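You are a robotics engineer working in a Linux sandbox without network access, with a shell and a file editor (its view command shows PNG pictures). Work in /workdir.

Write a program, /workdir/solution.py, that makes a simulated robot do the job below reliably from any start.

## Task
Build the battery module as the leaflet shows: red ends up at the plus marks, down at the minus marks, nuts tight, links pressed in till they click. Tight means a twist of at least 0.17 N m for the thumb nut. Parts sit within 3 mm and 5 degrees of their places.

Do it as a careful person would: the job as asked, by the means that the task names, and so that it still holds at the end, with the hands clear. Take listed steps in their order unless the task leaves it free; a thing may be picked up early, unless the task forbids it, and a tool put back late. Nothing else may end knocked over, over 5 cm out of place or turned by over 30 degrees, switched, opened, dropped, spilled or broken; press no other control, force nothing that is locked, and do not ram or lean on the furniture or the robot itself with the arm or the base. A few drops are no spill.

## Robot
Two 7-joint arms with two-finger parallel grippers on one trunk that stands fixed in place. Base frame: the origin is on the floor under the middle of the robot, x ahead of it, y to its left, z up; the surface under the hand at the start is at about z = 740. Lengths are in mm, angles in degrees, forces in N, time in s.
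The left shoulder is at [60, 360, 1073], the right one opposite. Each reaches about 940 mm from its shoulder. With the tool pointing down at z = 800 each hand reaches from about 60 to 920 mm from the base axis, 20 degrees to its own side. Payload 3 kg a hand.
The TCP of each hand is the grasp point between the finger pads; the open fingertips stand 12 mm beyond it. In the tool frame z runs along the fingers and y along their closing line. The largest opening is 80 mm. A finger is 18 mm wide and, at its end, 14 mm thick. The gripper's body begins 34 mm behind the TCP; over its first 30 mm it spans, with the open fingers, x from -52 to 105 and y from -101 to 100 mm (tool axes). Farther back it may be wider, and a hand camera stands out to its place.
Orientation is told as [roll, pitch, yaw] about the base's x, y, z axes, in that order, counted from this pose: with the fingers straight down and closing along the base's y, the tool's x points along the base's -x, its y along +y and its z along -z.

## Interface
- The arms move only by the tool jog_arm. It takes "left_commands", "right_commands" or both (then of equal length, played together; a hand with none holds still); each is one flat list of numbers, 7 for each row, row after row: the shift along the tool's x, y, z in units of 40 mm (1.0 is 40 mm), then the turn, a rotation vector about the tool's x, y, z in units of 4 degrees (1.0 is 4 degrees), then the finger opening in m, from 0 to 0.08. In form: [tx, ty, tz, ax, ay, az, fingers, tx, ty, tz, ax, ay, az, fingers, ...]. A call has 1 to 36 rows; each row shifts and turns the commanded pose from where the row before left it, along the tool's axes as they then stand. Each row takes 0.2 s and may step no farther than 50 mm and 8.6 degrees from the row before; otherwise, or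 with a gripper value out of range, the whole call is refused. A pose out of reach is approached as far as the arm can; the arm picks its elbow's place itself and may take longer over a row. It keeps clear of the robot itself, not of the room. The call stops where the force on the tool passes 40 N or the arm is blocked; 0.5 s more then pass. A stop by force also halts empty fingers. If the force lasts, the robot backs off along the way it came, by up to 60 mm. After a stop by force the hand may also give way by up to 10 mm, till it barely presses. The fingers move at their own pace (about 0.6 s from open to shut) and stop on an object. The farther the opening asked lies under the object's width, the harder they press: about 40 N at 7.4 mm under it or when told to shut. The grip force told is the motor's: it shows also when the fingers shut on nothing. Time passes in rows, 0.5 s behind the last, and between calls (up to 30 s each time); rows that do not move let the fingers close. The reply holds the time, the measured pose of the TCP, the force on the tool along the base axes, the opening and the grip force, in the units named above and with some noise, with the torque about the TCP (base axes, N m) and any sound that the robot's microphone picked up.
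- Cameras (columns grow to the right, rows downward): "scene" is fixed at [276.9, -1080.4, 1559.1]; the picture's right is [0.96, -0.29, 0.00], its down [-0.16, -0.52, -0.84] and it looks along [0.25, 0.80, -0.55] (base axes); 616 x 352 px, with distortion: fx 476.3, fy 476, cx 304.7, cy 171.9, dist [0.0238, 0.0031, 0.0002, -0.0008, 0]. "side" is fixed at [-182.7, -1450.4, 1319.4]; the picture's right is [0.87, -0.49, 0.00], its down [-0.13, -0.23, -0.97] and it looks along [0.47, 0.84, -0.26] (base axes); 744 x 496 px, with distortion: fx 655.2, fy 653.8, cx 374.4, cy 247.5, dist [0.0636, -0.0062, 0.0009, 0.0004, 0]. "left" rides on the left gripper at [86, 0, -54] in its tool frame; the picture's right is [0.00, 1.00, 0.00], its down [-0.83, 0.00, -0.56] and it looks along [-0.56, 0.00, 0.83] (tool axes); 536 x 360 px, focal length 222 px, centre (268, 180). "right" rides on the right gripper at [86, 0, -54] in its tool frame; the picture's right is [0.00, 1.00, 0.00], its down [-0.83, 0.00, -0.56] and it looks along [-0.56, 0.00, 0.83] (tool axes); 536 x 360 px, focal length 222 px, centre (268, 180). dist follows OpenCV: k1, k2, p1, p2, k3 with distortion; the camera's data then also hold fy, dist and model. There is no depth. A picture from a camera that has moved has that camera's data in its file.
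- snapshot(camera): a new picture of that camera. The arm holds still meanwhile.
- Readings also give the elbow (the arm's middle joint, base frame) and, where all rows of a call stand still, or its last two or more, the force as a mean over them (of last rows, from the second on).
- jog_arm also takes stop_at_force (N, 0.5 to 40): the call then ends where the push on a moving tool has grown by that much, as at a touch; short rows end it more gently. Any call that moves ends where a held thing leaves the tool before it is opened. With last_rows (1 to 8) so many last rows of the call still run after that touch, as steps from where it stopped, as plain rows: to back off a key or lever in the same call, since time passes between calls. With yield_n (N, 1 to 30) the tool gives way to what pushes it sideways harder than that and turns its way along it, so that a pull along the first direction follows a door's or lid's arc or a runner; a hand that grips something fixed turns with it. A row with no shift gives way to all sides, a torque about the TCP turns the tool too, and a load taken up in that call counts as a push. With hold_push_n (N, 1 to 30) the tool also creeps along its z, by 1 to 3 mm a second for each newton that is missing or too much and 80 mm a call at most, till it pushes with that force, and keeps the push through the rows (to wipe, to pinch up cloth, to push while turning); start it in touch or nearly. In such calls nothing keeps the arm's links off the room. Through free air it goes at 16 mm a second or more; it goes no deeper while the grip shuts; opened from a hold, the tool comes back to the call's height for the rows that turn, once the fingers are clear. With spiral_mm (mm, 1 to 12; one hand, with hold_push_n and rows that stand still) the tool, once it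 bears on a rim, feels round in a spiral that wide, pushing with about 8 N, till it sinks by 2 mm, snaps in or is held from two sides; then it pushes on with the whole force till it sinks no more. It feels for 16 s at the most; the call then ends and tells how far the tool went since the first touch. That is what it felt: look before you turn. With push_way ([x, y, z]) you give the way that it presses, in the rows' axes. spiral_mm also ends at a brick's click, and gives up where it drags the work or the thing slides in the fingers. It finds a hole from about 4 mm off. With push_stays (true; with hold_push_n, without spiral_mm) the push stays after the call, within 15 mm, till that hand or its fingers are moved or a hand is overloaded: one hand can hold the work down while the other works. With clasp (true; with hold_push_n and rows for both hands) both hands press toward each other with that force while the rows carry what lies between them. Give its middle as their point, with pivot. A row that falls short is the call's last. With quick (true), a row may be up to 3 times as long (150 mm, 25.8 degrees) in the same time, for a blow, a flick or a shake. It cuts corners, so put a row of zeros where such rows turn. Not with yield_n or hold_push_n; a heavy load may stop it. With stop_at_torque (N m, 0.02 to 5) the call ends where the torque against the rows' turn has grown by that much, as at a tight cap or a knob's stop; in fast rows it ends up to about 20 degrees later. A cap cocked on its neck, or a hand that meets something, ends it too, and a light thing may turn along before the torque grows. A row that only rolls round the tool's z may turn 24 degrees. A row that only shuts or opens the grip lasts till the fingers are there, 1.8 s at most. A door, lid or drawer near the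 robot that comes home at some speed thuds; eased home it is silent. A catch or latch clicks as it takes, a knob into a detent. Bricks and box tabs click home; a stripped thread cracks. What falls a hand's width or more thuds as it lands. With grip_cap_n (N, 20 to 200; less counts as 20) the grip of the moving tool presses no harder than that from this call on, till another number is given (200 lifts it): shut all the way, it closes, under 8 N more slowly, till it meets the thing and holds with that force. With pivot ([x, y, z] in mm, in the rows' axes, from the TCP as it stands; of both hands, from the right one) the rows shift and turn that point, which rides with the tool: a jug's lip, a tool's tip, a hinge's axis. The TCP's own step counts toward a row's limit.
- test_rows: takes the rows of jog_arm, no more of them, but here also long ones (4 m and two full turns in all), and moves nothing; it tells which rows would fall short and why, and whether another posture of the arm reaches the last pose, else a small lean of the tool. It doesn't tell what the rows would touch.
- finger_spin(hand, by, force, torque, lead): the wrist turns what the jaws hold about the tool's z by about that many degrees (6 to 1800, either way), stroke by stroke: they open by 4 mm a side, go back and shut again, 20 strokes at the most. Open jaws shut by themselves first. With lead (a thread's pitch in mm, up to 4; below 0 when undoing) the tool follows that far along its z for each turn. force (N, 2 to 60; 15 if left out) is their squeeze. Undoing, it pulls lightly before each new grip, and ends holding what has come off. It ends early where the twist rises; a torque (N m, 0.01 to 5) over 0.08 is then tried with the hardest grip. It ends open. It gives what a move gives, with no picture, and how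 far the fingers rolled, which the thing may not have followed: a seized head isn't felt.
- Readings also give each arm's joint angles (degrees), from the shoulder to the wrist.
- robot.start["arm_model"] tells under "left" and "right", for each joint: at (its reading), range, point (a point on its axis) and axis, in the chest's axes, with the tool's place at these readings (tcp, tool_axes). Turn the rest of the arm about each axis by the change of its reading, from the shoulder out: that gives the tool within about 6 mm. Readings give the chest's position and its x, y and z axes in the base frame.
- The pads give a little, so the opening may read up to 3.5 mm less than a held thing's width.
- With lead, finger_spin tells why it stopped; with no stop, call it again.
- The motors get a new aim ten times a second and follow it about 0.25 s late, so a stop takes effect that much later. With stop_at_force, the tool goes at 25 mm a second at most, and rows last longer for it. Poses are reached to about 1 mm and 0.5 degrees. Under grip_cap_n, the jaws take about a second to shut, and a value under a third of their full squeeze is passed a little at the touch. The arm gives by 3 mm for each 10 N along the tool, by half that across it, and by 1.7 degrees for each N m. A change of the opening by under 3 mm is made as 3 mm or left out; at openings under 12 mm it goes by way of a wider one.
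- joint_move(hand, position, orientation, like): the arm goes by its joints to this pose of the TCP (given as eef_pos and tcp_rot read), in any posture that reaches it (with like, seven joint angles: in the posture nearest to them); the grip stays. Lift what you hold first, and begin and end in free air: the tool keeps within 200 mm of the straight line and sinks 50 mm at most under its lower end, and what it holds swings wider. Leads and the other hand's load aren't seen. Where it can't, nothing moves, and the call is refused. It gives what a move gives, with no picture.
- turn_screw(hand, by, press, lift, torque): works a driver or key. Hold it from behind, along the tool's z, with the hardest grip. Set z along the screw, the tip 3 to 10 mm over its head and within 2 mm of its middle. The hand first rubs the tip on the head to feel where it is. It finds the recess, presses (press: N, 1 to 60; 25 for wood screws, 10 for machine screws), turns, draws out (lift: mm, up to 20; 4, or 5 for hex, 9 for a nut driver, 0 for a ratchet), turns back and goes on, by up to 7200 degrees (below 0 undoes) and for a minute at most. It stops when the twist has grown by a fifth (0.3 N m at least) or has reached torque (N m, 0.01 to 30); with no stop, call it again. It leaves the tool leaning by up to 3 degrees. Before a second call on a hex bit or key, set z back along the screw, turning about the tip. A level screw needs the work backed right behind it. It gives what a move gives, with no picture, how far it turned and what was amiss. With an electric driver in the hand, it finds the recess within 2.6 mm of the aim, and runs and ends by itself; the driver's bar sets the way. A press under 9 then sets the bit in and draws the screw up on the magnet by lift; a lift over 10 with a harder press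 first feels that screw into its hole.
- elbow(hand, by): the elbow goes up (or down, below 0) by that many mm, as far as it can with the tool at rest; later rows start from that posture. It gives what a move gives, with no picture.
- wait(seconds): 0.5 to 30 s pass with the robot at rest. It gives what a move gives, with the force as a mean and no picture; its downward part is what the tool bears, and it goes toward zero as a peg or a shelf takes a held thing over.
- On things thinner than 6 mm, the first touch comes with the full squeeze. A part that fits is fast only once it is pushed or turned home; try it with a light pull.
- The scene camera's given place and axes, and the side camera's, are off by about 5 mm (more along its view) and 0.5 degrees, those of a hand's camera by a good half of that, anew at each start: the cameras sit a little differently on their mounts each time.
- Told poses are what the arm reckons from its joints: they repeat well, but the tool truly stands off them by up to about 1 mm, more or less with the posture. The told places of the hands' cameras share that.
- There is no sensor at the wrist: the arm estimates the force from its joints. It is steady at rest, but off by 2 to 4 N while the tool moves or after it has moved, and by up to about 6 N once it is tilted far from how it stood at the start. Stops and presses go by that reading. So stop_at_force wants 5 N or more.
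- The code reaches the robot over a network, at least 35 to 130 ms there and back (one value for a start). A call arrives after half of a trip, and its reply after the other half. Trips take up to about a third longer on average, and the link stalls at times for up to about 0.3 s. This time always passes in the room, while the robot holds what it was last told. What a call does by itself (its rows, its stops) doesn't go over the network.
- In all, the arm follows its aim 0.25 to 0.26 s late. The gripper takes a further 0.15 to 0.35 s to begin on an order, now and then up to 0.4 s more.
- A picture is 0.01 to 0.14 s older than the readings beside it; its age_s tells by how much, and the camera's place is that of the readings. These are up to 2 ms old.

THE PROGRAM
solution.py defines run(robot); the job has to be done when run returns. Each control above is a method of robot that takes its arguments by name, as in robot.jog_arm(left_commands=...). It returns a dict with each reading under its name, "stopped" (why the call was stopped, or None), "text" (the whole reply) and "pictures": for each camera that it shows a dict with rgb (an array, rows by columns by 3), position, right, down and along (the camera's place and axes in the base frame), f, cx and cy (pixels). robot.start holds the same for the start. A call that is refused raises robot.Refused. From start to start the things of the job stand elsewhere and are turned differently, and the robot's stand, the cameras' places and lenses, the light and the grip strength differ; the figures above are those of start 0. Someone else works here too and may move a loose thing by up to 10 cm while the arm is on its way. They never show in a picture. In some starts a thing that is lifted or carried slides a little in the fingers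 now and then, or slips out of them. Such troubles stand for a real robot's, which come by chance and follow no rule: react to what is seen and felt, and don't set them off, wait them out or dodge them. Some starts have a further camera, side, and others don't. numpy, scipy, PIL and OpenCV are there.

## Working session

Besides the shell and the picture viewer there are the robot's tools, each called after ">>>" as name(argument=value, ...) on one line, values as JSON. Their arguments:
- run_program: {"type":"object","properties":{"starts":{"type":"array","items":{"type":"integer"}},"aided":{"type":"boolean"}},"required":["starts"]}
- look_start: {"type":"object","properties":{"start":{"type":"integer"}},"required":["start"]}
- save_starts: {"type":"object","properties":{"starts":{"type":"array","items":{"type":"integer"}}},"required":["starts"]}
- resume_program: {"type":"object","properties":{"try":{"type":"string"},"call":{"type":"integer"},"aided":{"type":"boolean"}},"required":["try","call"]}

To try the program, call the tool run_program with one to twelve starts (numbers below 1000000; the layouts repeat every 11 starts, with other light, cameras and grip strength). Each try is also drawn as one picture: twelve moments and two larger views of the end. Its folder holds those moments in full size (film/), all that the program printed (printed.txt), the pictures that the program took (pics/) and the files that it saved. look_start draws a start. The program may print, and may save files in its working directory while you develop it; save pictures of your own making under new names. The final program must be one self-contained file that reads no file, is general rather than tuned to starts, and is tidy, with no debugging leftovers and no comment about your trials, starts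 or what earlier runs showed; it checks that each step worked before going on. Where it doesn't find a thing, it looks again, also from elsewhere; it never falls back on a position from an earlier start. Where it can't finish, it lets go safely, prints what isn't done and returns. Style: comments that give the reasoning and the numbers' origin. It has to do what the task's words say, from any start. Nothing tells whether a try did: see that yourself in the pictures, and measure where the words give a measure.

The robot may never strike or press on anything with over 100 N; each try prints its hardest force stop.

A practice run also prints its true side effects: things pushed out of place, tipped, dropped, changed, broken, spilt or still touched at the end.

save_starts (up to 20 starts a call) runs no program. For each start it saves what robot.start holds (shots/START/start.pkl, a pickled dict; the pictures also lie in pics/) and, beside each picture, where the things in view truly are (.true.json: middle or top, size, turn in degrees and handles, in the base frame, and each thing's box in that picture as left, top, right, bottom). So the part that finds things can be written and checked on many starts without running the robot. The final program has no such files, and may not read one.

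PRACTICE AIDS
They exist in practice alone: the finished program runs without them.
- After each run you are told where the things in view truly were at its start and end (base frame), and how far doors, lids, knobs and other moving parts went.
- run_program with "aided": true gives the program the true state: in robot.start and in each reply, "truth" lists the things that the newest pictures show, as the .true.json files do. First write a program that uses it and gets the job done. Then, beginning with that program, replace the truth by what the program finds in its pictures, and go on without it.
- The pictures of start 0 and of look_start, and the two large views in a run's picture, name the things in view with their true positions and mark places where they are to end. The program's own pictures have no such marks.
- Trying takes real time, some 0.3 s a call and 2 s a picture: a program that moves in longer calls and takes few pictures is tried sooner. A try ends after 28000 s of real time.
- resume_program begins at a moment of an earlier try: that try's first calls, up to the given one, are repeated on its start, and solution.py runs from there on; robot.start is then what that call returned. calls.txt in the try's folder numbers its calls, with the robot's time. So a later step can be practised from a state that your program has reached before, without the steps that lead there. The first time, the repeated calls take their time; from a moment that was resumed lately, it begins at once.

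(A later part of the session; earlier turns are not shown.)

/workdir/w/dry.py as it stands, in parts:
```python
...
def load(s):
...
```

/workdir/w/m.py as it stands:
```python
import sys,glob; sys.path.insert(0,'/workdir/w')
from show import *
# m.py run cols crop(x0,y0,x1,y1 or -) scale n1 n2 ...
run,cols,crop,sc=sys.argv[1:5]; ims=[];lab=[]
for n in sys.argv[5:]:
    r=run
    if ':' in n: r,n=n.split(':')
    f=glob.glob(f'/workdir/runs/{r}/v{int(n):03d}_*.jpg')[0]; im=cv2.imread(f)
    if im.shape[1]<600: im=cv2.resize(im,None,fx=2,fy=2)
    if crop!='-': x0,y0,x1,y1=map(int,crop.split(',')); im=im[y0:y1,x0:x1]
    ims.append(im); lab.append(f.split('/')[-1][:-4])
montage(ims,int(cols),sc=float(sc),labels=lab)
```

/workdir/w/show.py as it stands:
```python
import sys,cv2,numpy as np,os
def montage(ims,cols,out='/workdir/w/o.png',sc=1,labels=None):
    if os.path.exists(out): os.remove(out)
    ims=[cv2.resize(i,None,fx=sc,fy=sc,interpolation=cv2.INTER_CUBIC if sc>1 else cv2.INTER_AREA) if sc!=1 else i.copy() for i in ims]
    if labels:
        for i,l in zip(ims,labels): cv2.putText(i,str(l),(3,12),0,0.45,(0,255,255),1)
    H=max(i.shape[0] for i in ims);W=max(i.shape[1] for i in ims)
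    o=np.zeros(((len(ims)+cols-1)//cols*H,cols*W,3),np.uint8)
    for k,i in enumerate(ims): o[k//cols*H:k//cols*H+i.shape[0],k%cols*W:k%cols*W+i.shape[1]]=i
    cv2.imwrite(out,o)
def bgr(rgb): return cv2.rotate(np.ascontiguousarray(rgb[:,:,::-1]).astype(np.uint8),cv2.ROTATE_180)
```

View /workdir/w/o.png

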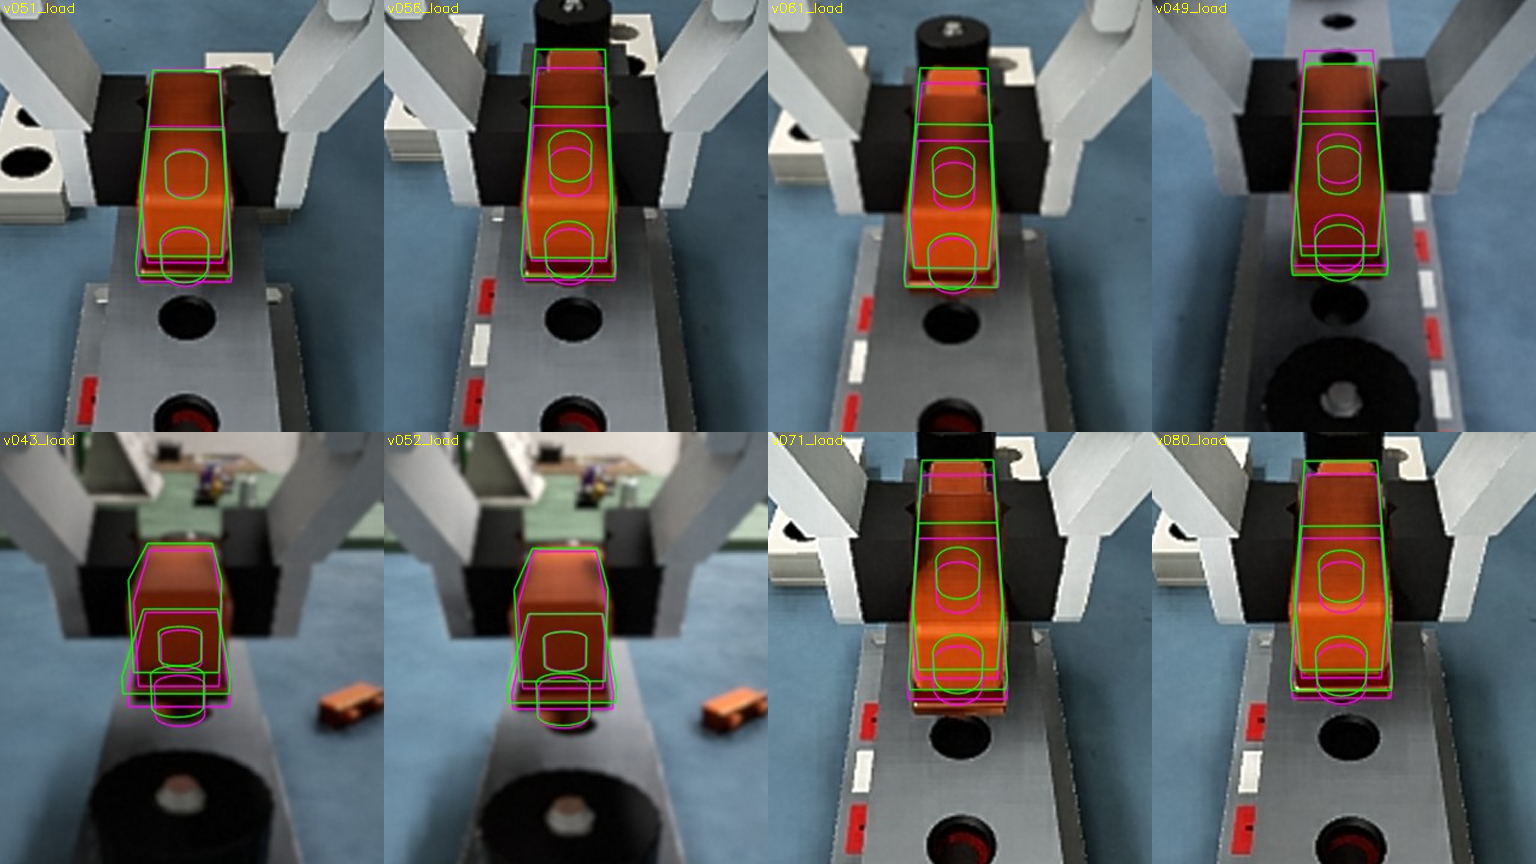

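```bash
cd /workdir; for s in 1 6 9 3; do echo == $s; grep -E "load#|slipped" runs/017_start$s/log.txt | cut -c1-120; done
```

```text
== 1
 102.0   load#12 cell share 0.83 shift(tool) [-0.57 -0.03  0.03] turn [-0.04 -0.8  -0.01]
 135.6   load#15 cell share 0.95 shift(tool) [-0.86 -0.11  0.52] turn [ 0.22 -0.13  0.01]
 168.3   load#18 cell share 0.96 shift(tool) [-0.97  0.01  0.26] turn [ 0.02 -0.5   0.  ]
 219.8   load#21 cell share 0.84 shift(tool) [-0.86 -0.06  0.47] turn [ 0.1  -0.66  0.  ]
 247.2   load#24 cell share 0.90 shift(tool) [-0.85 -0.07  0.37] turn [ 0.1  -0.72  0.  ]
 275.0   load#27 cell share 0.96 shift(tool) [-0.41 -0.23  0.27] turn [ 0.32  0.55 -0.02]
 351.3   load#36 top frame share 0.84 shift(tool) [-0.15  0.05  0.43] turn [-0.1  -0.2  -0.09]
 379.8   load#39 thumb nut share 0.84 shift(tool) [-0.52  0.08  0.17] turn [-0.02  0.23  0.01]
 579.7   load#42 thumb nut share 0.99 shift(tool) [-0.41  0.11  0.54] turn [-0.04 -0.76  0.  ]
 776.1   load#45 link share 0.58 shift(tool) [ 0.34  0.17 -0.18] turn [-0.07 -0.1   0.12]
 815.2   load#48 link share 0.91 shift(tool) [ 0.14 -0.01  0.39] turn [ 0.07 -0.43 -0.07]
 834.9 TROUBLE the link slipped out of the fingers
 872.9   load#57 link share 0.81 shift(tool) [ 0.32  0.13 -0.4 ] turn [-0.05  1.07  0.05]
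 897.3   load#59 link share 0.85 shift(tool) [ 0.81 -0.03 -0.84] turn [ 0.07 -0.08 -0.04]
 915.9   load#61 link share 0.66 shift(tool) [ 0.06  0.19 -1.62] turn [-0.   -5.8   0.09]
 931.3   load#62 link share 0.54 shift(tool) [0.09 0.11 0.09] turn [-0.01 -1.71  0.1 ]
 975.2   load#70 link share 0.62 shift(tool) [ 0.    0.01 -0.27] turn [0.01 2.03 0.01]
1009.8   load#73 link share 0.87 shift(tool) [ 0.45 -0.02  0.08] turn [ 0.15 -1.64 -0.12]
1029.4   load#75 link share 0.59 shift(tool) [ 0.81  0.25 -3.06] turn [-0.03 -6.53  0.13]
1060.1   load#76 link share 0.53 shift(tool) [-0.29 -0.02 -0.51] turn [-0.03 -3.22  0.09]
1101.7   load#84 link share 0.62 shift(tool) [-0.35  0.12  1.12] turn [ 0.09 -0.87  0.03]
== 6
 192.5   load#14 cell share 0.82 shift(tool) [ 0.02 -0.07  0.04] turn [ 0.14 -0.5   0.04]
 216.1   load#17 cell share 0.94 shift(tool) [-0.33 -0.04  0.43] turn [-0.04  0.08 -0.  ]
 244.6   load#20 cell share 0.93 shift(tool) [ 0.56 -0.2   0.23] turn [ 0.17 -0.66  0.  ]
 274.2   load#23 cell share 0.78 shift(tool) [-0.58 -0.04  0.14] turn [ 0.02 -0.85  0.  ]
 304.3   load#26 cell share 0.79 shift(tool) [-0.74 -0.06  0.33] turn [ 0.03 -0.18  0.  ]
 333.9   load#29 cell share 0.84 shift(tool) [-1.6  -0.15  0.84] turn [ 0.08 -2.14 -0.02]
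 373.5   load#33 top frame share 0.79 shift(tool) [-0.52  0.14  0.13] turn [ 0.03  0.19 -0.23]
 397.4   load#36 thumb nut share 0.68 shift(tool) [ 0.19 -0.02 -0.42] turn [-0.01 -1.09 -0.  ]
 610.1   load#39 thumb nut share 0.98 shift(tool) [-0.6  -0.05  0.06] turn [ 0.02 -1.58 -0.  ]
 888.3   load#62 link share 0.98 shift(tool) [ 0.35 -0.04  0.27] turn [ 0.17  0.27 -0.12]
 907.4   load#64 link share 0.54 shift(tool) [ 1.03 -0.08 -0.95] turn [ 0.06  3.79 -0.05]
 936.6   load#67 link share 0.81 shift(tool) [ 0.49 -0.2  -0.63] turn [ 0.11  1.85 -0.26]
 959.1   load#69 link share 0.86 shift(tool) [-0.94 -0.03  0.87] turn [ 0.08  0.23 -0.06]
 981.2   load#71 link share 0.65 shift(tool) [-2.22 -0.04 -0.83] turn [ 0.07 -2.99 -0.03]
 994.6   load#72 link share 0.56 shift(tool) [-0.47  0.04 -0.15] turn [ 0.02 -2.29  0.04]
1040.4   load#80 link share 0.54 shift(tool) [-0.19  0.07 -1.96] turn [-0.   -1.28 -0.09]
1066.0 TROUBLE the link slipped out of the fingers
1103.4   load#90 link share 0.55 shift(tool) [-0.15  0.08 -1.96] turn [ 0.09 -1.45 -0.11]
== 9
 219.0   load#23 link share 0.67 shift(tool) [ 1.07 -0.17 -0.8 ] turn [ 0.33  0.46 -0.32]
 228.5   load#24 link share 0.77 shift(tool) [ 0.21 -0.24 -1.78] turn [ 0.01  0.6  -0.24]
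 236.4   load#25 link share 0.81 shift(tool) [-0.38 -0.28 -2.09] turn [-0.06  2.5  -0.22]
== 3
 108.6   load#12 cell share 0.71 shift(tool) [ 0.85  0.1  -0.07] turn [-0.28  0.16 -0.06]
 132.9   load#15 cell share 0.77 shift(tool) [-0.31 -0.6  -0.06] turn [ 0.71 -1.3  -0.17]
 165.7   load#18 cell share 0.83 shift(tool) [-0.54 -0.07  1.15] turn [ 0.07  0.04 -0.04]
 193.5   load#21 cell share 0.77 shift(tool) [-0.03 -0.03 -0.12] turn [-0.08  0.17  0.01]
 223.5   load#24 cell share 0.62 shift(tool) [-0.73 -0.1   0.47] turn [ 0.12 -0.62 -0.01]
 248.3   load#27 cell share 0.83 shift(tool) [-2.84 -0.19  1.05] turn [ 0.12 -2.6  -0.03]
 277.9   load#30 top frame share 0.74 shift(tool) [-0.19  0.03  0.28] turn [0.06 0.38 0.24]
 307.0   load#33 thumb nut share 1.00 shift(tool) [-0.86 -0.    0.49] turn [-0.   -0.14  0.  ]
 512.3   load#36 thumb nut share 0.81 shift(tool) [-0.49 -0.01  0.29] turn [-0.   -0.16  0.  ]
 783.0   load#39 link share 0.70 shift(tool) [ 0.54 -0.14 -0.91] turn [ 0.39  0.62 -0.48]
 811.4   load#41 link share 0.94 shift(tool) [ 0.14 -0.01 -0.33] turn [ 0.07 -2.19 -0.06]
 831.4   load#43 link share 0.51 shift(tool) [ 1.93  0.25 -3.67] turn [-0.02  2.87  0.19]
 846.7   load#44 link share 0.51 shift(tool) [-0.91  0.06  1.23] turn [ 0.13 -1.45  0.13]
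 891.9   load#52 link share 0.52 shift(tool) [ 3.27 -0.01 -3.66] turn [ 0.01  2.72 -0.04]
 935.0   load#55 link share 0.69 shift(tool) [-0.17 -0.01 -0.7 ] turn [ 0.07 -0.78 -0.02]
 961.5   load#57 link share 0.96 shift(tool) [-0.03  0.01 -0.33] turn [-0.05 -1.44  0.04]
 981.3   load#59 link share 0.52 shift(tool) [-1.32  0.32 -0.53] turn [ 0.07 -1.42  0.34]
1019.7   load#62 link share 0.79 shift(tool) [ 1.03  0.06 -1.26] turn [-0.07  1.72  0.05]
1042.4   load#64 link share 0.97 shift(tool) [ 0.31 -0.01  0.15] turn [ 0.03 -0.7  -0.01]
1062.6   load#66 link share 0.56 shift(tool) [-1.84 -0.06  1.89] turn [ 0.04 -8.54 -0.01]
1074.7   load#67 link share 0.43 shift(tool) [0.71 0.02 1.32] turn [-0.05  3.3   0.09]
1125.2   load#75 link share 0.38 shift(tool) [ 1.92  0.06 -2.96] turn [0.04 0.9  0.18]
```

```bash
cd /workdir; for s in 8 10; do echo == $s; grep -v -e cand -e found runs/017_start$s/log.txt | awk '/TROUBLE.*blocked/{n++} n<2{print}' | tail -22 | cut -c1-250; done; echo == 9;  grep -v -e cand -e found runs/017_start9/log.txt | sed -n '22,110p' | cut -c1-250
```

```text
== 8
 888.3   load#49 link share 0.75 shift(tool) [-0.53  0.03 -0.87] turn [-0.01  0.3  -0.04]
 889.4     go r [606.9 -79.6 764.1] [  0. -21.  -0.] miss [-0.3 -0.1 -0.4  0.1 -0.1 -0.3] w 22.0 F [-0.  1. -2.]   
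 891.0     go r [607.8 -79.3 756.4] [  0. -21.   0.] miss [ 0.6  0.2  0.9  0.1 -0.2  0.1] w 22.0 F [ 1. -1.  3.] {'stop_at_force': 6}  
 892.4     go r [607.6 -79.7 755.5] [ -0. -21.   0.] miss [ 0.1 -0.3 -0.4 -0.3  0.2  0.1] w 31.0 F [ 0. -0.  0.]   
 893.4     go r [607.6 -79.7 774.8] [ -0. -21.   0.] miss [ 0.1 -0.3 -1.1 -0.3  0.3  0.1] w 31.0 F [ 0.  1. -1.]   
 894.4     go r [607.2 -80.1 800.3] [ -0. -21.   0.] miss [-0.3 -0.5 -0.1 -0.2  0.   0.1] w 31.0 F [-0.  0.  0.]   
 894.4 MARK call 339
 898.8     go r [620.8 -91.7 802.4] [ -0. -33.  90.] miss [ 0.8  0.2  0.2  0.  -0.3 -0.1] w 56.0 F [ 3. -2. -0.]   
 898.8   close#50 link q 0.90 [620.  -78.9 747.6] tilt 93.0 yaw 1.9 moved [-0.   1.1 -0. ]
 898.8   move right link pick [620.4 -90.8 757.2] lean 33 yaw 92 open 55.4 -> table [610.4 -80.  763.4] lean 57 yaw 180
 900.9     go r [619.9 -90.3 802.8] [ -0. -33.  92.] miss [-0.5  0.5  0.6  0.  -0.3 -0.1] w 56.0 F [ 2. -1. -1.]   
 902.5     go r [620.  -91.  777.1] [  1. -33.  91.] miss [-0.4 -0.2 -0.1  0.1  0.5 -0.2] w 56.0 F [ 1. -1. -1.] {'stop_at_force': 10}  
 903.9     go r [621.1 -90.6 756.5] [  0. -33.  92.] miss [ 0.7  0.2 -0.7  0.1  0.   0. ] w 56.0 F [ 2. -2. -0.] {'stop_at_force': 10}  
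 905.8     go r [621.1 -90.7 756.5] [  0. -33.  92.] miss [ 0.3 -0.  -0.4  0.   0.   0. ] w 39.2 F [ 2. -3. -1.]   
 910.4     go r [611.1 -79.  803.4] [   0.   57. -180.] miss [-0.   1.   0.1  0.   0.1  0. ] w 39.2 F [-0.  1. -3.]   
 910.4   load#51 link share 0.99 shift(tool) [0.09 0.02 0.09] turn [-0.09 -0.02  0.05]
 912.4     go r [611.2 -80.5 788.5] [ -0.  57. 180.] miss [ 0.1 -0.5 17.2  0.2  0.1 -0.2] w 39.2 F [-3.  1. -3.]  stopped in row 1 (right hand): the arm was blocked (forearm on somethi 
 912.4 TROUBLE the right arm did not get through: stopped in row 1 (right hand): the arm was blocked (forearm on something outside); the commanded pose is now the measured one
 913.2     go r [611.1 -80.6 818.4] [ -0.  57. 179.] miss [-0.1 -0.1 -0.1  0.1  0.1 -0. ] w 39.2 F [-1.  0. -4.]   
 915.1     go r [611.4 -80.5 803.8] [ -0.  57. 180.] miss [ 0.3 -0.5  0.5  0.2  0.1 -0.2] w 39.2 F [-2. -0. -3.]   
 915.1   load#52 link share 0.99 shift(tool) [0.09 0.02 0.09] turn [-0.08 -0.01  0.05]
 916.3     go r [610.8 -78.2 778.7] [   0.   57. -179.] miss [-0.3  1.8  7.4 -0.2 -0.3  0.3] w 39.2 F [-2. -0. -2.]  stopped in row 1 (right hand): the arm was blocked (forearm on somethi 
== 10
 889.3     go r [607.7  -0.2 753. ] [-0.  0.  0.] miss [ 0.2  0.2 -0.7 -0.1  0.   0.1] w 31.2 F [-1. -0.  1.]   
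 890.3     go r [607.3   0.1 772.8] [-0.  0.  0.] miss [-0.2  0.5 -0.9 -0.1  0.   0.1] w 31.2 F [-0. -0.  0.]   
 891.3     go r [607.2  -0.  798.8] [-0.  0.  0.] miss [-0.2  0.1  0.6  0.   0.   0. ] w 31.2 F [-2. -0.  2.]   
 891.3 MARK call 350
 894.8     go r [ 398.4 -429.  1048.8] [ 0. -0.  0.] miss [-1.6  1.  -1.2  0.  -0.3  0.1] w 31.2 F [-1. -0.  1.]   
 895.8     TEXT joint_move 
 895.8   unwound [-35.0, -37.8, 22.4, 155.0, 15.3, 61.5, -24.4] [ 399.68 -429.83 1050.18]
 899.5     go l [620.2  12.4 801.8] [ -0. -33. -90.] miss [ 0.2  0.5 -0.4 -0.   0.1  0.1] w 55.2 F [-0.  1. -1.]   
 899.5   close#60 link q 0.82 [621.3   1.3 747.6] tilt 93.0 yaw -179.8 moved [ 1.3  1.3 -0. ]
 899.5   move left link pick [621.3  13.1 757.2] lean 33 yaw -90 open 55.4 -> table [610.3  40.  763.4] lean 57 yaw -180
 901.2     go l [622.   12.9 802.5] [  0. -33. -90.] miss [ 0.7 -0.2  0.3  0.   0.  -0. ] w 55.2 F [-0.  1. -2.]   
 902.9     go l [621.6  13.  777.4] [  0. -33. -90.] miss [ 0.3 -0.1  0.2  0.   0.  -0. ] w 55.2 F [ 0.  0. -1.] {'stop_at_force': 10}  
 904.5     go l [622.2  12.9 756.7] [  0. -33. -90.] miss [ 0.9 -0.2 -0.5  0.   0.  -0. ] w 55.2 F [ 0.  1. -2.] {'stop_at_force': 10}  
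 906.0     go l [622.2  13.  756.5] [  0. -33. -90.] miss [ 0.4 -0.  -0.5  0.   0.  -0. ] w 39.2 F [ 0.  1. -2.]   
 910.5     go l [610.9  40.  803.3] [   1.   57. -179.] miss [-0.2 -0.   0.1 -0.3 -0.1  0.1] w 39.2 F [ 1.  1. -3.]   
 910.5   load#61 link share 0.99 shift(tool) [ 0.72 -0.    0.58] turn [ 0.   -0.74  0.01]
 911.7     go l [611.3  39.5 776.9] [   0.   57. -180.] miss [ 0.2 -0.5  5.7 -0.   0.1  0.1] w 39.2 F [ 1.  1. -3.]  stopped in row 1 (left hand): the arm was blocked; the commanded pose  
 911.7 TROUBLE the left arm did not get through: stopped in row 1 (left hand): the arm was blocked; the commanded pose is now the measured one
 912.5     go l [611.6  40.5 805.7] [ -0.  57. 180.] miss [ 0.3  1.  -1.2  0.2  0.1  0.1] w 39.2 F [ 0.  2. -3.]   
 914.3     go l [611.5  40.3 803.1] [ -0.  57. 180.] miss [ 0.4  0.3 -0.1  0.2  0.2  0.2] w 39.2 F [ 1.  2. -3.]   
 914.3   load#62 link share 0.99 shift(tool) [0.72 0.   0.6 ] turn [-0.01 -0.7   0.02]
 915.5     go l [610.7  38.9 777.2] [  -0.   57. -180.] miss [-0.4 -1.1  6.   0.1  0.1  0.2] w 39.2 F [ 2.  0. -2.]  stopped in row 1 (left hand): the arm was blocked; the commanded pose  
== 9
  53.9 calib right [ 0.44 -1.28  3.03 -0.18 -0.21  0.15] [-0.09  0.46 -0.19] [-0.67  0.29 -0.22] [669.86   1.03 740.  ]
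  53.9 calib left [ 0.5   0.26 -1.   -0.07  0.02 -0.16] [ 0.09 -0.46  0.91] [-0.28  0.6  -0.23] [669.86   1.03 740.  ]
  53.9 MARK call 30
  83.9     go l [ 400.4  429.7 1049.5] [-0.  0.  0.] miss [ 0.4 -0.3 -0.5 -0.3  0.1  0.1] w 80.1 F [ 2. -2. -0.]   
  85.2     TEXT joint_move 
  85.2   unwound [-17.3, -35.3, 5.5, 155.3, 3.7, 59.9, -14.8] [ 399.71  429.94 1050.88]
  90.0     go r [ 742.  -139.6  801.6] [ -0.   6. 156.] miss [-0.5  0.3  1.4  0.3 -0.  -0.1] w 38.1 F [-2. -2.  0.]   
  90.0   close#11 link q 0.00 [ 754.6 -144.6  747.6] tilt 93.0 yaw 156.6 moved [ 0.   0.  -0.2]
  90.0   move right link pick [769.8 -91.2 755.7] lean 12 yaw 142 open 38 -> table [393.   -0.5 755.8] lean 12 yaw 180
  93.0     go r [769.9 -90.7 802. ] [ -0.  12. 142.] miss [ 0.2  0.5  1.3  0.1 -0.1 -0. ] w 38.1 F [ 0. -0.  1.]   
  93.0   close#13 link q 0.62 [760.6 -54.9 744.8] tilt 102.8 yaw 142.5 moved [ 0.8 27.9 -2.7]
 115.0     go r [ 400.1 -430.4 1050.7] [ 0.  0. -0.] miss [ 0.1 -0.4  0.7  0.3 -0.  -0.4] w 38.1 F [-0.  0. -0.]   
 116.0     TEXT joint_move 
 116.0   unwound [-28.1, -36.2, 15.8, 155.0, 10.7, 60.8, -20.4] [ 399.34 -428.85 1049.29]
 117.5     go r [ 539.6 -330.   999.8] [-0. 10. -0.] miss [-0.4  0.  -0.2 -0.1  0.  -0.1] w 79.8 F [-1.  0.  1.]   
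 119.4     go r [ 760.2 -330.1  980.9] [ 0. 10. -0.] miss [ 0.2 -0.1  0.9  0.   0.  -0.1] w 79.8 F [ 0. -0.  1.]   
 121.6     go r [659.9 -90.5 980.4] [ 0. 10.  0.] miss [-0.1 -0.5  0.4  0.  -0.2  0.2] w 79.8 F [-0.  1. -0.]   
 124.2     go r [ 400.  -430.7 1049.1] [0. 0. 0.] miss [ 0.  -0.7 -0.9  0.1  0.   0. ] w 79.8 F [-1.  1. -2.]   
 125.0     TEXT joint_move 
 125.0   unwound [-28.1, -36.4, 15.9, 155.2, 10.6, 60.6, -20.6] [ 399.04 -429.15 1049.19]
 126.7     go l [540.2 330.1 999.1] [ 0. 10. -0.] miss [ 0.2  0.1 -0.9  0.   0.1 -0.2] w 80.1 F [1. 0. 0.]   
 128.8     go l [760.4 331.  980.3] [ 0. 10. -0.] miss [ 0.4  1.   0.3  0.   0.1 -0.1] w 80.1 F [ 0.  1. -1.]   
 131.0     go l [660.8  89.7 980.1] [ 0. 10.  0.] miss [ 0.8 -0.3  0.1  0.2 -0.1  0.2] w 80.1 F [2. 0. 1.]   
 131.0 MARK call 54
 164.3     go l [ 400.5  429.  1049.3] [-0.  0.  0.] miss [ 0.5 -1.  -0.7 -0.1  0.1  0.1] w 80.1 F [ 1. -1.  0.]   
 165.1     TEXT joint_move 
 165.1   unwound [-14.1, -34.8, 2.4, 155.1, 1.7, 59.7, -12.9] [ 401.21  429.74 1050.18]
 168.8     MISS right joints allow a turn about the tool's z of: [60.0, -290.0] [0.8, 60.9, 24.9, 62.3, 4.7, 74.2, 59.6]
 168.8     go r [730.6 -88.3 843.1] [  0.  30. -45.] miss [ 1.4 -0.9  3.1  0.1 -0.2  0. ] w 79.8 F [-2. -0. -0.]   
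 171.1     go r [730.2 -87.4 841.8] [  0.  30. -45.] miss [ 1.  -0.   1.8  0.1 -0.2  0. ] w 79.8 F [-1. -1. -0.]   
 172.1     go r [729.5 -87.2 816.8] [  0.  30. -45.] miss [ 0.3  0.2  0.8  0.1 -0.2  0. ] w 79.8 F [-1. -1.  0.]   
 172.1   close#20 link q 0.81 [762.4 -56.8 747.6] tilt 93.0 yaw 142.3 moved [-0.7 -0.7 -0.1]
 172.1   move right link pick [728.6 -88.1 771. ] lean 30 yaw -45 open 80 -> table [ 721.9 -137.6  771. ] lean 30 yaw -45
 179.2     go r [728.6 -87.8 816.5] [  0.  30. -45.] miss [ 0.1  0.3  0.5  0.1 -0.2  0. ] w 79.8 F [-0. -0.  0.]   
 181.4     go r [728.9 -88.3 779.7] [ -0.  30. -45.] miss [ 0.4 -0.2  0.7 -0.3  0.1 -0.1] w 79.8 F [-0.  1.  1.] {'stop_at_force': 10}  
 183.4     go r [728.9 -88.2 771.3] [  0.  30. -45.] miss [ 0.4 -0.1  3.3 -0.  -0.1  0.1] w 79.8 F [-1.  1.  2.] {'stop_at_force': 6} stopped in row 6 (right hand): the force on the tool changed by as muc 
 186.1     TEXT jog_arm right joints allow a turn about the tool's z of: [70.0, -280.0]
 186.1     go r [ 722.5 -136.8  770.4] [  1.  30. -44.] miss [ 0.3  0.9 -0.9  0.5 -0.5  0.1] w 80.1 F [-1.  4.  8.] {'hold_push_n': 8, 'push_way': [-0.4984877397538301, -0.0015130194862223445, 0.8668954285766834]}  
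 186.9     MISS right joints allow a turn about the tool's z of: [70.0, -290.0] [-3.1, 58.7, 23.1, 70.5, 5.7, 69.8, 54.8]
 186.9     go r [ 722.4 -138.2  811.2] [  0.  30. -45.] miss [-0.1 -1.4 -4.2 -0.5  0.5 -0.4] w 79.8 F [-1.  0.  0.]   
 188.4     MISS right joints allow a turn about the tool's z of: [70.0, -290.0] [-3.1, 58.8, 23.1, 70.3, 5.7, 70.0, 54.8]
 188.4     go r [ 722.2 -137.7  811.7] [  0.  30. -45.] miss [-0.3 -0.9 -3.7 -0.4  0.6 -0.4] w 79.8 F [-1.  1.  0.]   
 188.4 MARK call 68
 199.6     go r [ 721.9 -137.6  820. ] [  0.  30. -45.] miss [-0.3  0.1 -0.  -0.   0.  -0. ] w 79.8 F [-1. -0. -0.]   
 201.5     go r [745.1 -98.7 798.4] [  0.   0. -38.] miss [ 0.1  0.1 -0.6  0.2  0.2 -0.1] w 31.6 F [-0.  1.  1.]   
 201.5   close#21 link q 0.83 [ 755.8 -104.   747.6] tilt 93.0 yaw 150.1 moved [0.2 2.3 0. ]
 201.5   move right link pick [ 766.9 -110.9  754.9] lean 6 yaw -30 open 38 -> table [500.5  13.  754.9] lean 6 yaw 90
 204.5     go r [744.7 -98.8 839.7] [  0.   0. -38.] miss [-0.4 -0.  -0.3  0.1  0.1 -0. ] w 31.6 F [-1. -0.  0.]   
 206.0     go r [ 767.  -110.9  799.6] [  0.  -6. -30.] miss [ 0.2  0.1 -0.3 -0.   0.   0.3] w 37.8 F [ 1.  1. -0.]   
 206.0   close#22 link q 0.86 [ 755.9 -104.4  747.6] tilt 93.0 yaw 150.2 moved [ 0.1 -0.4 -0. ]
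 206.0   move right link pick [ 767.  -111.3  754.9] lean 6 yaw -30 open 38 -> table [500.5  13.  754.9] lean 6 yaw 90
 208.8     go r [ 767.  -110.8  799.9] [  0.  -6. -30.] miss [ 0.1  0.5 -0.  -0.  -0.1  0.2] w 37.8 F [1. 1. 0.]   
 210.4     go r [ 766.3 -111.5  775.2] [  0.  -6. -30.] miss [-0.6 -0.2  0.3 -0.  -0.1  0.2] w 37.8 F [1. 1. 2.] {'stop_at_force': 10}  
 211.9     go r [ 766.8 -111.5  755.3] [  0.  -6. -30.] miss [-0.1 -0.2  0.4 -0.  -0.1  0.2] w 37.8 F [-1.  0.  2.] {'stop_at_force': 10}  
 213.3     go r [ 766.8 -111.5  755.3] [  0.  -6. -30.] miss [-0.1 -0.1  0.2  0.   0.  -0.4] w 22.1 F [-1. -0.  2.]   
 219.0     go r [501.5  14.1 796.1] [ 0. -6. 90.] miss [ 1.   1.2  0.8  0.3  0.1 -0.2] w 22.1 F [-0. -0.  1.]   
 219.0   load#23 link share 0.67 shift(tool) [ 1.07 -0.17 -0.8 ] turn [ 0.33  0.46 -0.32]
 220.1     MISS right joints allow a turn about the tool's z of: [210.0, -200.0] [4.7, 41.2, 31.7, 119.5, -37.8, 25.4, -26.2]
 220.1     go r [502.   13.6 768.3] [-0. -6. 90.] miss [ 1.5  0.7  5.  -0.1 -0.3 -0.2] w 22.1 F [-2. -6. 16.]   
 221.6     MISS right joints allow a turn about the tool's z of: [210.0, -200.0] [4.6, 41.2, 31.7, 119.5, -37.7, 25.4, -26.3]
 221.6     go r [502.   13.7 768.3] [-0. -6. 90.] miss [ 1.5  0.8  5.  -0.1 -0.2 -0.2] w 22.1 F [ 0. -4. 12.]   
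 222.4     MISS right joints allow a turn about the tool's z of: [210.0, -200.0] [4.6, 41.2, 31.7, 119.5, -37.7, 25.4, -26.3]
 222.4     go r [502.   13.7 768.3] [-0. -6. 90.] miss [ 1.5  0.8  5.  -0.1 -0.2 -0.2] w 22.1 F [ 0. -4. 12.]   
 223.9     MISS right joints allow a turn about the tool's z of: [210.0, -200.0] [4.6, 41.2, 31.7, 119.5, -37.7, 25.4, -26.3]
 223.9     go r [501.9  13.8 768.3] [-0. -6. 90.] miss [ 1.4  0.9  5.  -0.1 -0.2 -0.2] w 22.1 F [ 0. -4. 12.]   
 223.9 TROUBLE the right arm did not get through: it fell short
 224.7     go r [500.1  12.9 792.8] [ 0. -6. 90.] miss [-0.4 -0.  -0.5 -0.3  0.  -0.2] w 22.1 F [-1. -1. -1.]   
 228.5     go r [511.9   6.8 796. ] [-0. -6. 30.] miss [ 0.5  0.8  0.7 -0.2 -0.   0.3] w 22.1 F [-1.  1.  1.]   
 228.5   load#24 link share 0.77 shift(tool) [ 0.21 -0.24 -1.78] turn [ 0.01  0.6  -0.24]
 229.4     MISS right joints allow a turn about the tool's z of: [150.0, -260.0] [21.1, 36.3, 15.3, 120.9, -28.2, 19.6, 29.7]
 229.4     go r [513.1   7.6 767.9] [ 0. -6. 30.] miss [ 1.7  1.6  4.6  0.3 -0.1 -0.3] w 22.1 F [ 0. -0.  8.]   
 230.9     MISS right joints allow a turn about the tool's z of: [150.0, -260.0] [21.1, 36.3, 15.3, 120.9, -28.2, 19.6, 29.7]
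 230.9     go r [513.    7.6 768. ] [ 0. -6. 30.] miss [ 1.6  1.6  4.7  0.3 -0.1 -0.3] w 22.1 F [1. 0. 8.]   
 231.6     MISS right joints allow a turn about the tool's z of: [150.0, -260.0] [21.1, 36.3, 15.3, 120.9, -28.2, 19.6, 29.7]
 231.6     go r [513.    7.6 768. ] [ 0. -6. 30.] miss [ 1.6  1.6  4.7  0.3 -0.1 -0.3] w 22.1 F [1. 0. 8.]   
 233.2     MISS right joints allow a turn about the tool's z of: [150.0, -260.0] [21.1, 36.3, 15.3, 120.9, -28.2, 19.6, 29.7]
 233.2     go r [513.    7.6 768. ] [ 0. -6. 30.] miss [ 1.6  1.6  4.7  0.3 -0.1 -0.3] w 22.1 F [1. 0. 8.]   
 233.2 TROUBLE the right arm did not get through: it fell short
 234.0     go r [511.7   5.8 793.6] [ 0. -6. 30.] miss [ 0.3 -0.2  0.3  0.1  0.3 -0.2] w 22.1 F [ 0. -0. -0.]   
 236.4     go r [511.5   6.3 795.1] [ 0. -6. 30.] miss [ 0.1  0.3 -0.2  0.1  0.3 -0.1] w 22.1 F [-1. -2.  0.]   
 236.4   load#25 link share 0.81 shift(tool) [-0.38 -0.28 -2.09] turn [-0.06  2.5  -0.22]
 237.5     go r [510.6   6.2 768.5] [ 0. -8. 30.] miss [-0.4  0.2  6.8 -0.2  0.7  0.1] w 22.1 F [ 0. -1.  1.]  stopped in row 1 (right hand): the force on the tool passed its limit  
 237.5 TROUBLE the right arm did not get through: stopped in row 1 (right hand): the force on the tool passed its limit at 40 N (the readings are from after the stop); the commanded pose is now the measured one
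 238.2     go r [510.3   6.5 798.3] [ 0. -8. 30.] miss [-0.3  0.3 -0.2  0.   0.  -0. ] w 22.1 F [ 0. -0. -1.]   
 238.2 TROUBLE there is no room to put the link down
 239.9     go r [510.7   6.5 827.7] [ 0. -8. 30.] miss [ 0.2  0.1 -0.7  0.  -0.  -0.1] w 22.1 F [ 0. -2. -1.]   
 239.9 TROUBLE there is no room to put the link down
 241.5     go r [510.9   6.2 858.1] [ 0. -8. 30.] miss [ 0.3 -0.2  0.  -0.   0.   0.1] w 22.1 F [-1. -1. -1.]   
 243.1     go r [511.1   6.5 888.4] [ 0. -8. 30.] miss [ 0.4  0.2  0.3  0.  -0.  -0.1] w 22.1 F [-2. -1.  0.]   
```

```bash
cd /workdir; ls runs/017_start8/film runs/017_start9/film; python3 - <<'E'
import sys,glob; sys.path.insert(0,'/workdir/w')
from show import *
ims=[]
for s in (8,10):
    f=sorted(glob.glob(f'runs/017_start{s}/film/*')); 
    im=cv2.imread(f'runs/017_start{s}/film.png'); print(im.shape); ims.append(im[600:1000,:])
im=cv2.imread('runs/017_start9/film.png'); ims.append(im[600:1000,:])
cv2.imwrite('w/o.png',np.vstack(ims))
E
grep -h "forearm" runs/017_start8/log.txt | head -2; python3 - <<'E'
import pickle,numpy as np
s=pickle.load(open('/workdir/shots/0/start.pkl','rb'))
np.set_printoptions(precision=2,suppress=True)
m=s['arm_model']['right']
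print(m.keys() if isinstance(m,dict) else m)
for k,v in m.items(): print(k,v)
E
```

```text
runs/017_start8/film:
00_0s.png
01_43s.png
02_70s.png
03_123s.png
04_154s.png
05_196s.png
06_231s.png
07_286s.png
08_379s.png
09_540s.png
10_768s.png
11_940s.png

runs/017_start9/film:
00_0s.png
01_13s.png
02_31s.png
03_39s.png
04_54s.png
05_90s.png
06_122s.png
07_164s.png
08_188s.png
09_199s.png
10_222s.png
11_243s.png
(1000, 1280, 3)
(1000, 1280, 3)
 912.4     go r [611.2 -80.5 788.5] [ -0.  57. 180.] miss [ 0.1 -0.5 17.2  0.2  0.1 -0.2] w 39.2 F [-3.  1. -3.]  stopped in row 1 (right hand): the arm was blocked (forearm on somethi 
 912.4 TROUBLE the right arm did not get through: stopped in row 1 (right hand): the arm was blocked (forearm on something outside); the commanded pose is now the measured one
dict_keys(['at', 'range', 'point', 'axis', 'slides', 'tcp', 'tool_axes'])
at [6.99, -15.87, 9.62, 136.79, 3.08, 58.91, 14.66]
range [[-164.0, 164.0], [-99.0, 99.0], [-164.0, 164.0], [6.0, 174.0], [-164.0, 164.0], [-33.0, 179.0], [-209.0, 119.0]]
point [[60.0, -360.0, 0.0], [60.0, -360.0, 0.0], [-25.8, -370.5, 304.0], [50.2, -347.3, 326.2], [408.4, -249.0, 198.4], [408.4, -249.0, 198.4], [493.5, -226.7, 91.4]]
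axis [[0.0, 0.0, 1.0], [-0.1216, 0.9926, 0.0], [-0.2715, -0.0333, 0.9619], [-0.2795, 0.9591, -0.0457], [0.8284, 0.2168, -0.5164], [-0.253, 0.9675, 0.0003], [-0.0001, 0.0003, -1.0]]
slides [False, False, False, False, False, False, False]
tcp [493.5, -226.7, -8.6]
tool_axes [[-1.0, 0.0001, 0.0001], [0.0001, 1.0, 0.0003], [-0.0001, 0.0003, -1.0]]
```

View /workdir/w/o.png

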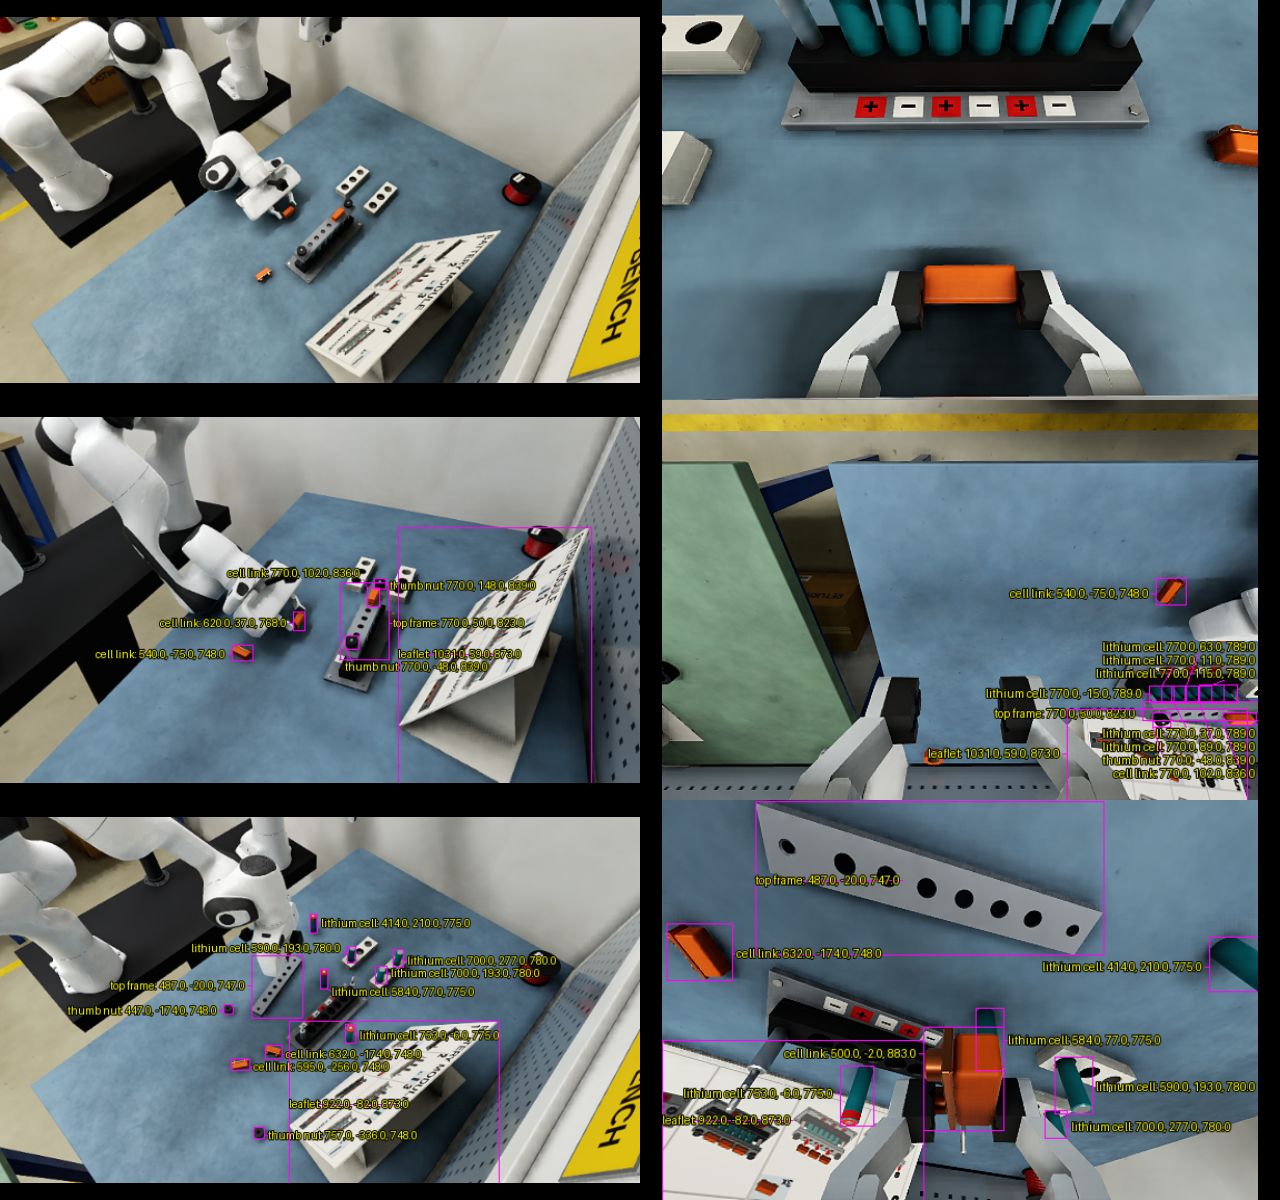

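```bash
cd /workdir; for s in 0 1 2 7 9 10; do echo == $s; grep -E "top frame|test_rows" runs/017_start$s/log.txt | cut -c1-260 | head -14; done
```

```text
== 0
  55.7      cand top frame 0.71 (array([ 747. , -114. ,  739.8]), 179) True
  55.7   found top frame [ 747.  -114.   739.8] tilt 179.3 yaw 89.9
 388.1 TROUBLE no top frame can be taken
 428.6      cand top frame seats [np.float64(0.13), np.float64(0.15), np.float64(0.15), np.float64(0.15), np.float64(0.13), np.float64(0.14), np.float64(0.12), np.float64(0.11), np.float64(0.11)]
 428.6      cand top frame 0.93 (array([535. , -29.1, 747.3]), 0) True
 428.6   found top frame [535.  -29.1 747.3] tilt 0.1 yaw 40.0
 443.9   close#39 top frame q 0.94 [535.  -28.9 747.3] tilt 0.1 yaw 39.9 moved [-0.   0.2 -0. ]
 443.9   move right top frame pick [535.  -28.9 754. ] lean 0 yaw 40 open 52 -> SEAT [ 720.5 -100.2  829.9] lean 0 yaw 90
 453.9   load#40 top frame share 0.94 shift(tool) [ 0.5  -0.01  0.32] turn [ 0.01  0.08 -0.09]
 460.5   fit_in top frame left -0.3 [0.11 0.48] 
 464.3   check#41 top frame q 0.75 [721.1 -99.8 822.5] tilt 0.5 yaw 90.0 moved [ 0.6  0.4 -0.7]
 996.9   found top frame [ 720.5 -100.2  823.2] tilt 0.0 yaw 90.0
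1056.3   found top frame [ 720.5 -100.2  823.2] tilt 0.0 yaw 90.0
1134.9   found top frame [ 720.5 -100.2  823.2] tilt 0.0 yaw 90.0
== 1
  60.4      cand top frame 0.77 (array([696.7,  63.3, 739.9]), 0) True
  60.4   found top frame [696.7  63.3 739.9] tilt 0.0 yaw -90.0
 283.5 TROUBLE no top frame can be taken
 317.0      cand top frame seats [np.float64(0.16), np.float64(0.17), np.float64(0.16), np.float64(0.14), np.float64(0.15), np.float64(0.16), np.float64(0.17), np.float64(0.17), np.float64(0.17)]
 317.0      cand top frame 0.92 (array([472. , 162.1, 747.3]), 0) True
 317.0   found top frame [472.  162.1 747.3] tilt 0.1 yaw 172.7
 340.8   close#35 top frame q 0.94 [472.2 161.6 747.6] tilt 0.0 yaw 172.8 moved [ 0.3 -0.4  0.2]
 340.8   move left top frame pick [472.2 161.6 754. ] lean 0 yaw -7 open 52 -> SEAT [670.1  49.6 829.6] lean 0 yaw -90
 351.3   load#36 top frame share 0.84 shift(tool) [-0.15  0.05  0.43] turn [-0.1  -0.2  -0.09]
 357.6   fit_in top frame left -0.3 [ 0.2 -0.2] 
 361.4   check#37 top frame q 0.75 [670.4  49.9 822.6] tilt 0.1 yaw 90.0 moved [ 0.3  0.3 -0.6]
 790.3    test_rows right hand would fall short: row 12 (row 12: joint 5 at its end (1 is at the shoulder); short by 48.0 mm and 2.0 degrees; no clear posture reaches the last pose from here; it does with the tool turned by [7.0, 4.0, 13.0] degrees about the b
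 853.8   found top frame [670.1  49.6 823.2] tilt 0.0 yaw 90.0
 878.8    test_rows right hand would fall short: row 10 (row 10: joint 5 at its end (1 is at the shoulder); short by 42.0 mm and 2.0 degrees; no clear posture reaches the last pose from here; it does with the tool turned by [7.0, 4.0, 13.0] degrees about the b
== 2
  67.5      cand top frame 0.78 (array([744.9,  35.6, 743.9]), 11) True
  67.5   found top frame [744.9  35.6 743.9] tilt 10.6 yaw 90.4
 281.8 TROUBLE no top frame can be taken
 326.7      cand top frame seats [np.float64(0.17), np.float64(0.16), np.float64(0.16), np.float64(0.16), np.float64(0.14), np.float64(0.11), np.float64(0.11), np.float64(0.1), np.float64(0.09)]
 326.7      cand top frame 0.56 (array([745.2,  61.2, 747.2]), 1) True
 326.7      cand top frame 0.53 (array([745.2,  52.4, 747.6]), 0) True
 326.7      cand top frame 0.55 (array([745.2,  61.4, 747.3]), 0) True
 326.7      cand top frame 0.55 (array([745.2,  67.2, 747.4]), 0) True
 326.7      cand top frame 0.55 (array([745.3,  67.7, 747.2]), 0) True
 326.7      cand top frame 0.85 (array([476.2,  91.4, 747.8]), 0) True
 326.7   found top frame [476.2  91.4 747.8] tilt 0.1 yaw 12.0
 357.0   close#35 top frame q 0.92 [475.8  91.2 747.6] tilt 0.1 yaw 12.0 moved [-0.4 -0.2 -0.2]
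 357.0   move left top frame pick [475.8  91.2 754. ] lean 0 yaw 12 open 52 -> SEAT [719.8  49.8 829.6] lean 0 yaw -90
 368.1   load#36 top frame share 0.85 shift(tool) [-0.21  0.04  0.47] turn [-0.06 -0.26 -0.06]
== 7
  53.7      cand top frame 0.65 (array([696.8, -75.2, 739.8]), 1) True
  53.7      cand top frame 0.59 (array([694.9, -82.9, 745. ]), 1) True
  53.7      cand top frame 0.54 (array([ 694.4, -111.8,  745.2]), 179) True
  53.7      cand top frame 0.6 (array([695.2, -83.3, 744.7]), 1) True
  53.7      cand top frame 0.69 (array([ 696.1, -114.6,  742.8]), 7) True
  53.7   found top frame [ 696.1 -114.6  742.8] tilt 7.5 yaw -89.9
 422.8 TROUBLE no top frame can be taken
 473.5      cand top frame seats [np.float64(0.19), np.float64(0.15), np.float64(0.15), np.float64(0.14), np.float64(0.13), np.float64(0.12), np.float64(0.13), np.float64(0.12), np.float64(0.11)]
 473.5      cand top frame 0.6 (array([ 697.3, -112.1,  737.4]), 179) True
 473.5      cand top frame 0.6 (array([697., -87., 738.]), 177) True
 473.5      cand top frame 0.66 (array([ 697.3, -112. ,  737.4]), 0) True
 473.5      cand top frame 0.62 (array([697.4, -89.7, 736.7]), 179) True
 473.5      cand top frame 0.66 (array([ 697.3, -111.9,  737.3]), 1) True
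 473.5      cand top frame 0.27 (array([695.4, -28.1, 746.2]), 179) True
== 9
  53.9      cand top frame 0.86 (array([485.5, -19. , 747. ]), 0) True
  53.9   found top frame [485.5 -19.  747. ] tilt 0.2 yaw -76.3
 131.0      cand top frame 0.63 (array([696.5, -12.9, 739.5]), 178) True
 131.0      cand top frame 0.71 (array([696.5, -12.6, 739.1]), 1) True
 131.0   found top frame [696.5 -12.6 739.1] tilt 1.0 yaw -89.8
== 10
  55.4      cand top frame 0.81 (array([796.4,  64.3, 740.2]), 1) True
  55.4   found top frame [796.4  64.3 740.2] tilt 1.3 yaw -89.9
 259.5 TROUBLE no top frame can be taken
 286.6      cand top frame seats [np.float64(0.16), np.float64(0.14), np.float64(0.12), np.float64(0.12), np.float64(0.1), np.float64(0.08), np.float64(0.06), np.float64(0.06), np.float64(0.03)]
 286.6      cand top frame 0.88 (array([509.2,  87.3, 747. ]), 0) True
 286.6   found top frame [509.2  87.3 747. ] tilt 0.2 yaw -41.6
 300.8   close#35 top frame q 0.93 [508.7  87.3 747.6] tilt 0.1 yaw -41.5 moved [-0.5 -0.1  0.5]
 300.8   move left top frame pick [508.7  87.3 754.5] lean 3 yaw -42 open 52 -> SEAT [769.8  50.3 830.1] lean 3 yaw -90
 310.7   load#36 top frame share 0.84 shift(tool) [-0.01  0.04  0.38] turn [-0.06 -0.21  0.06]
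 317.1   fit_in top frame left -0.2 [ 0.13 -0.28] 
 322.7   check#37 top frame q 0.79 [770.2  50.3 822.1] tilt 0.7 yaw 90.1 moved [ 0.4 -0.  -1.1]
 825.1   found top frame [769.8  50.3 823.2] tilt 0.0 yaw 90.0
```

```bash
cd /workdir; ls runs/017_start0/v0[01]*survey* | tr '\n' ' '; python3 w/m.py 017_start0 2 200,150,900,620 1 5 8 9 10
```

```text
runs/017_start0/v001_survey.jpg runs/017_start0/v002_survey.jpg runs/017_start0/v003_survey.jpg runs/017_start0/v004_survey.jpg runs/017_start0/v005_survey.jpg runs/017_start0/v006_survey.jpg runs/017_start0/v007_survey.jpg runs/017_start0/v008_survey.jpg runs/017_start0/v009_survey.jpg runs/017_start0/v010_survey.jpg 
```

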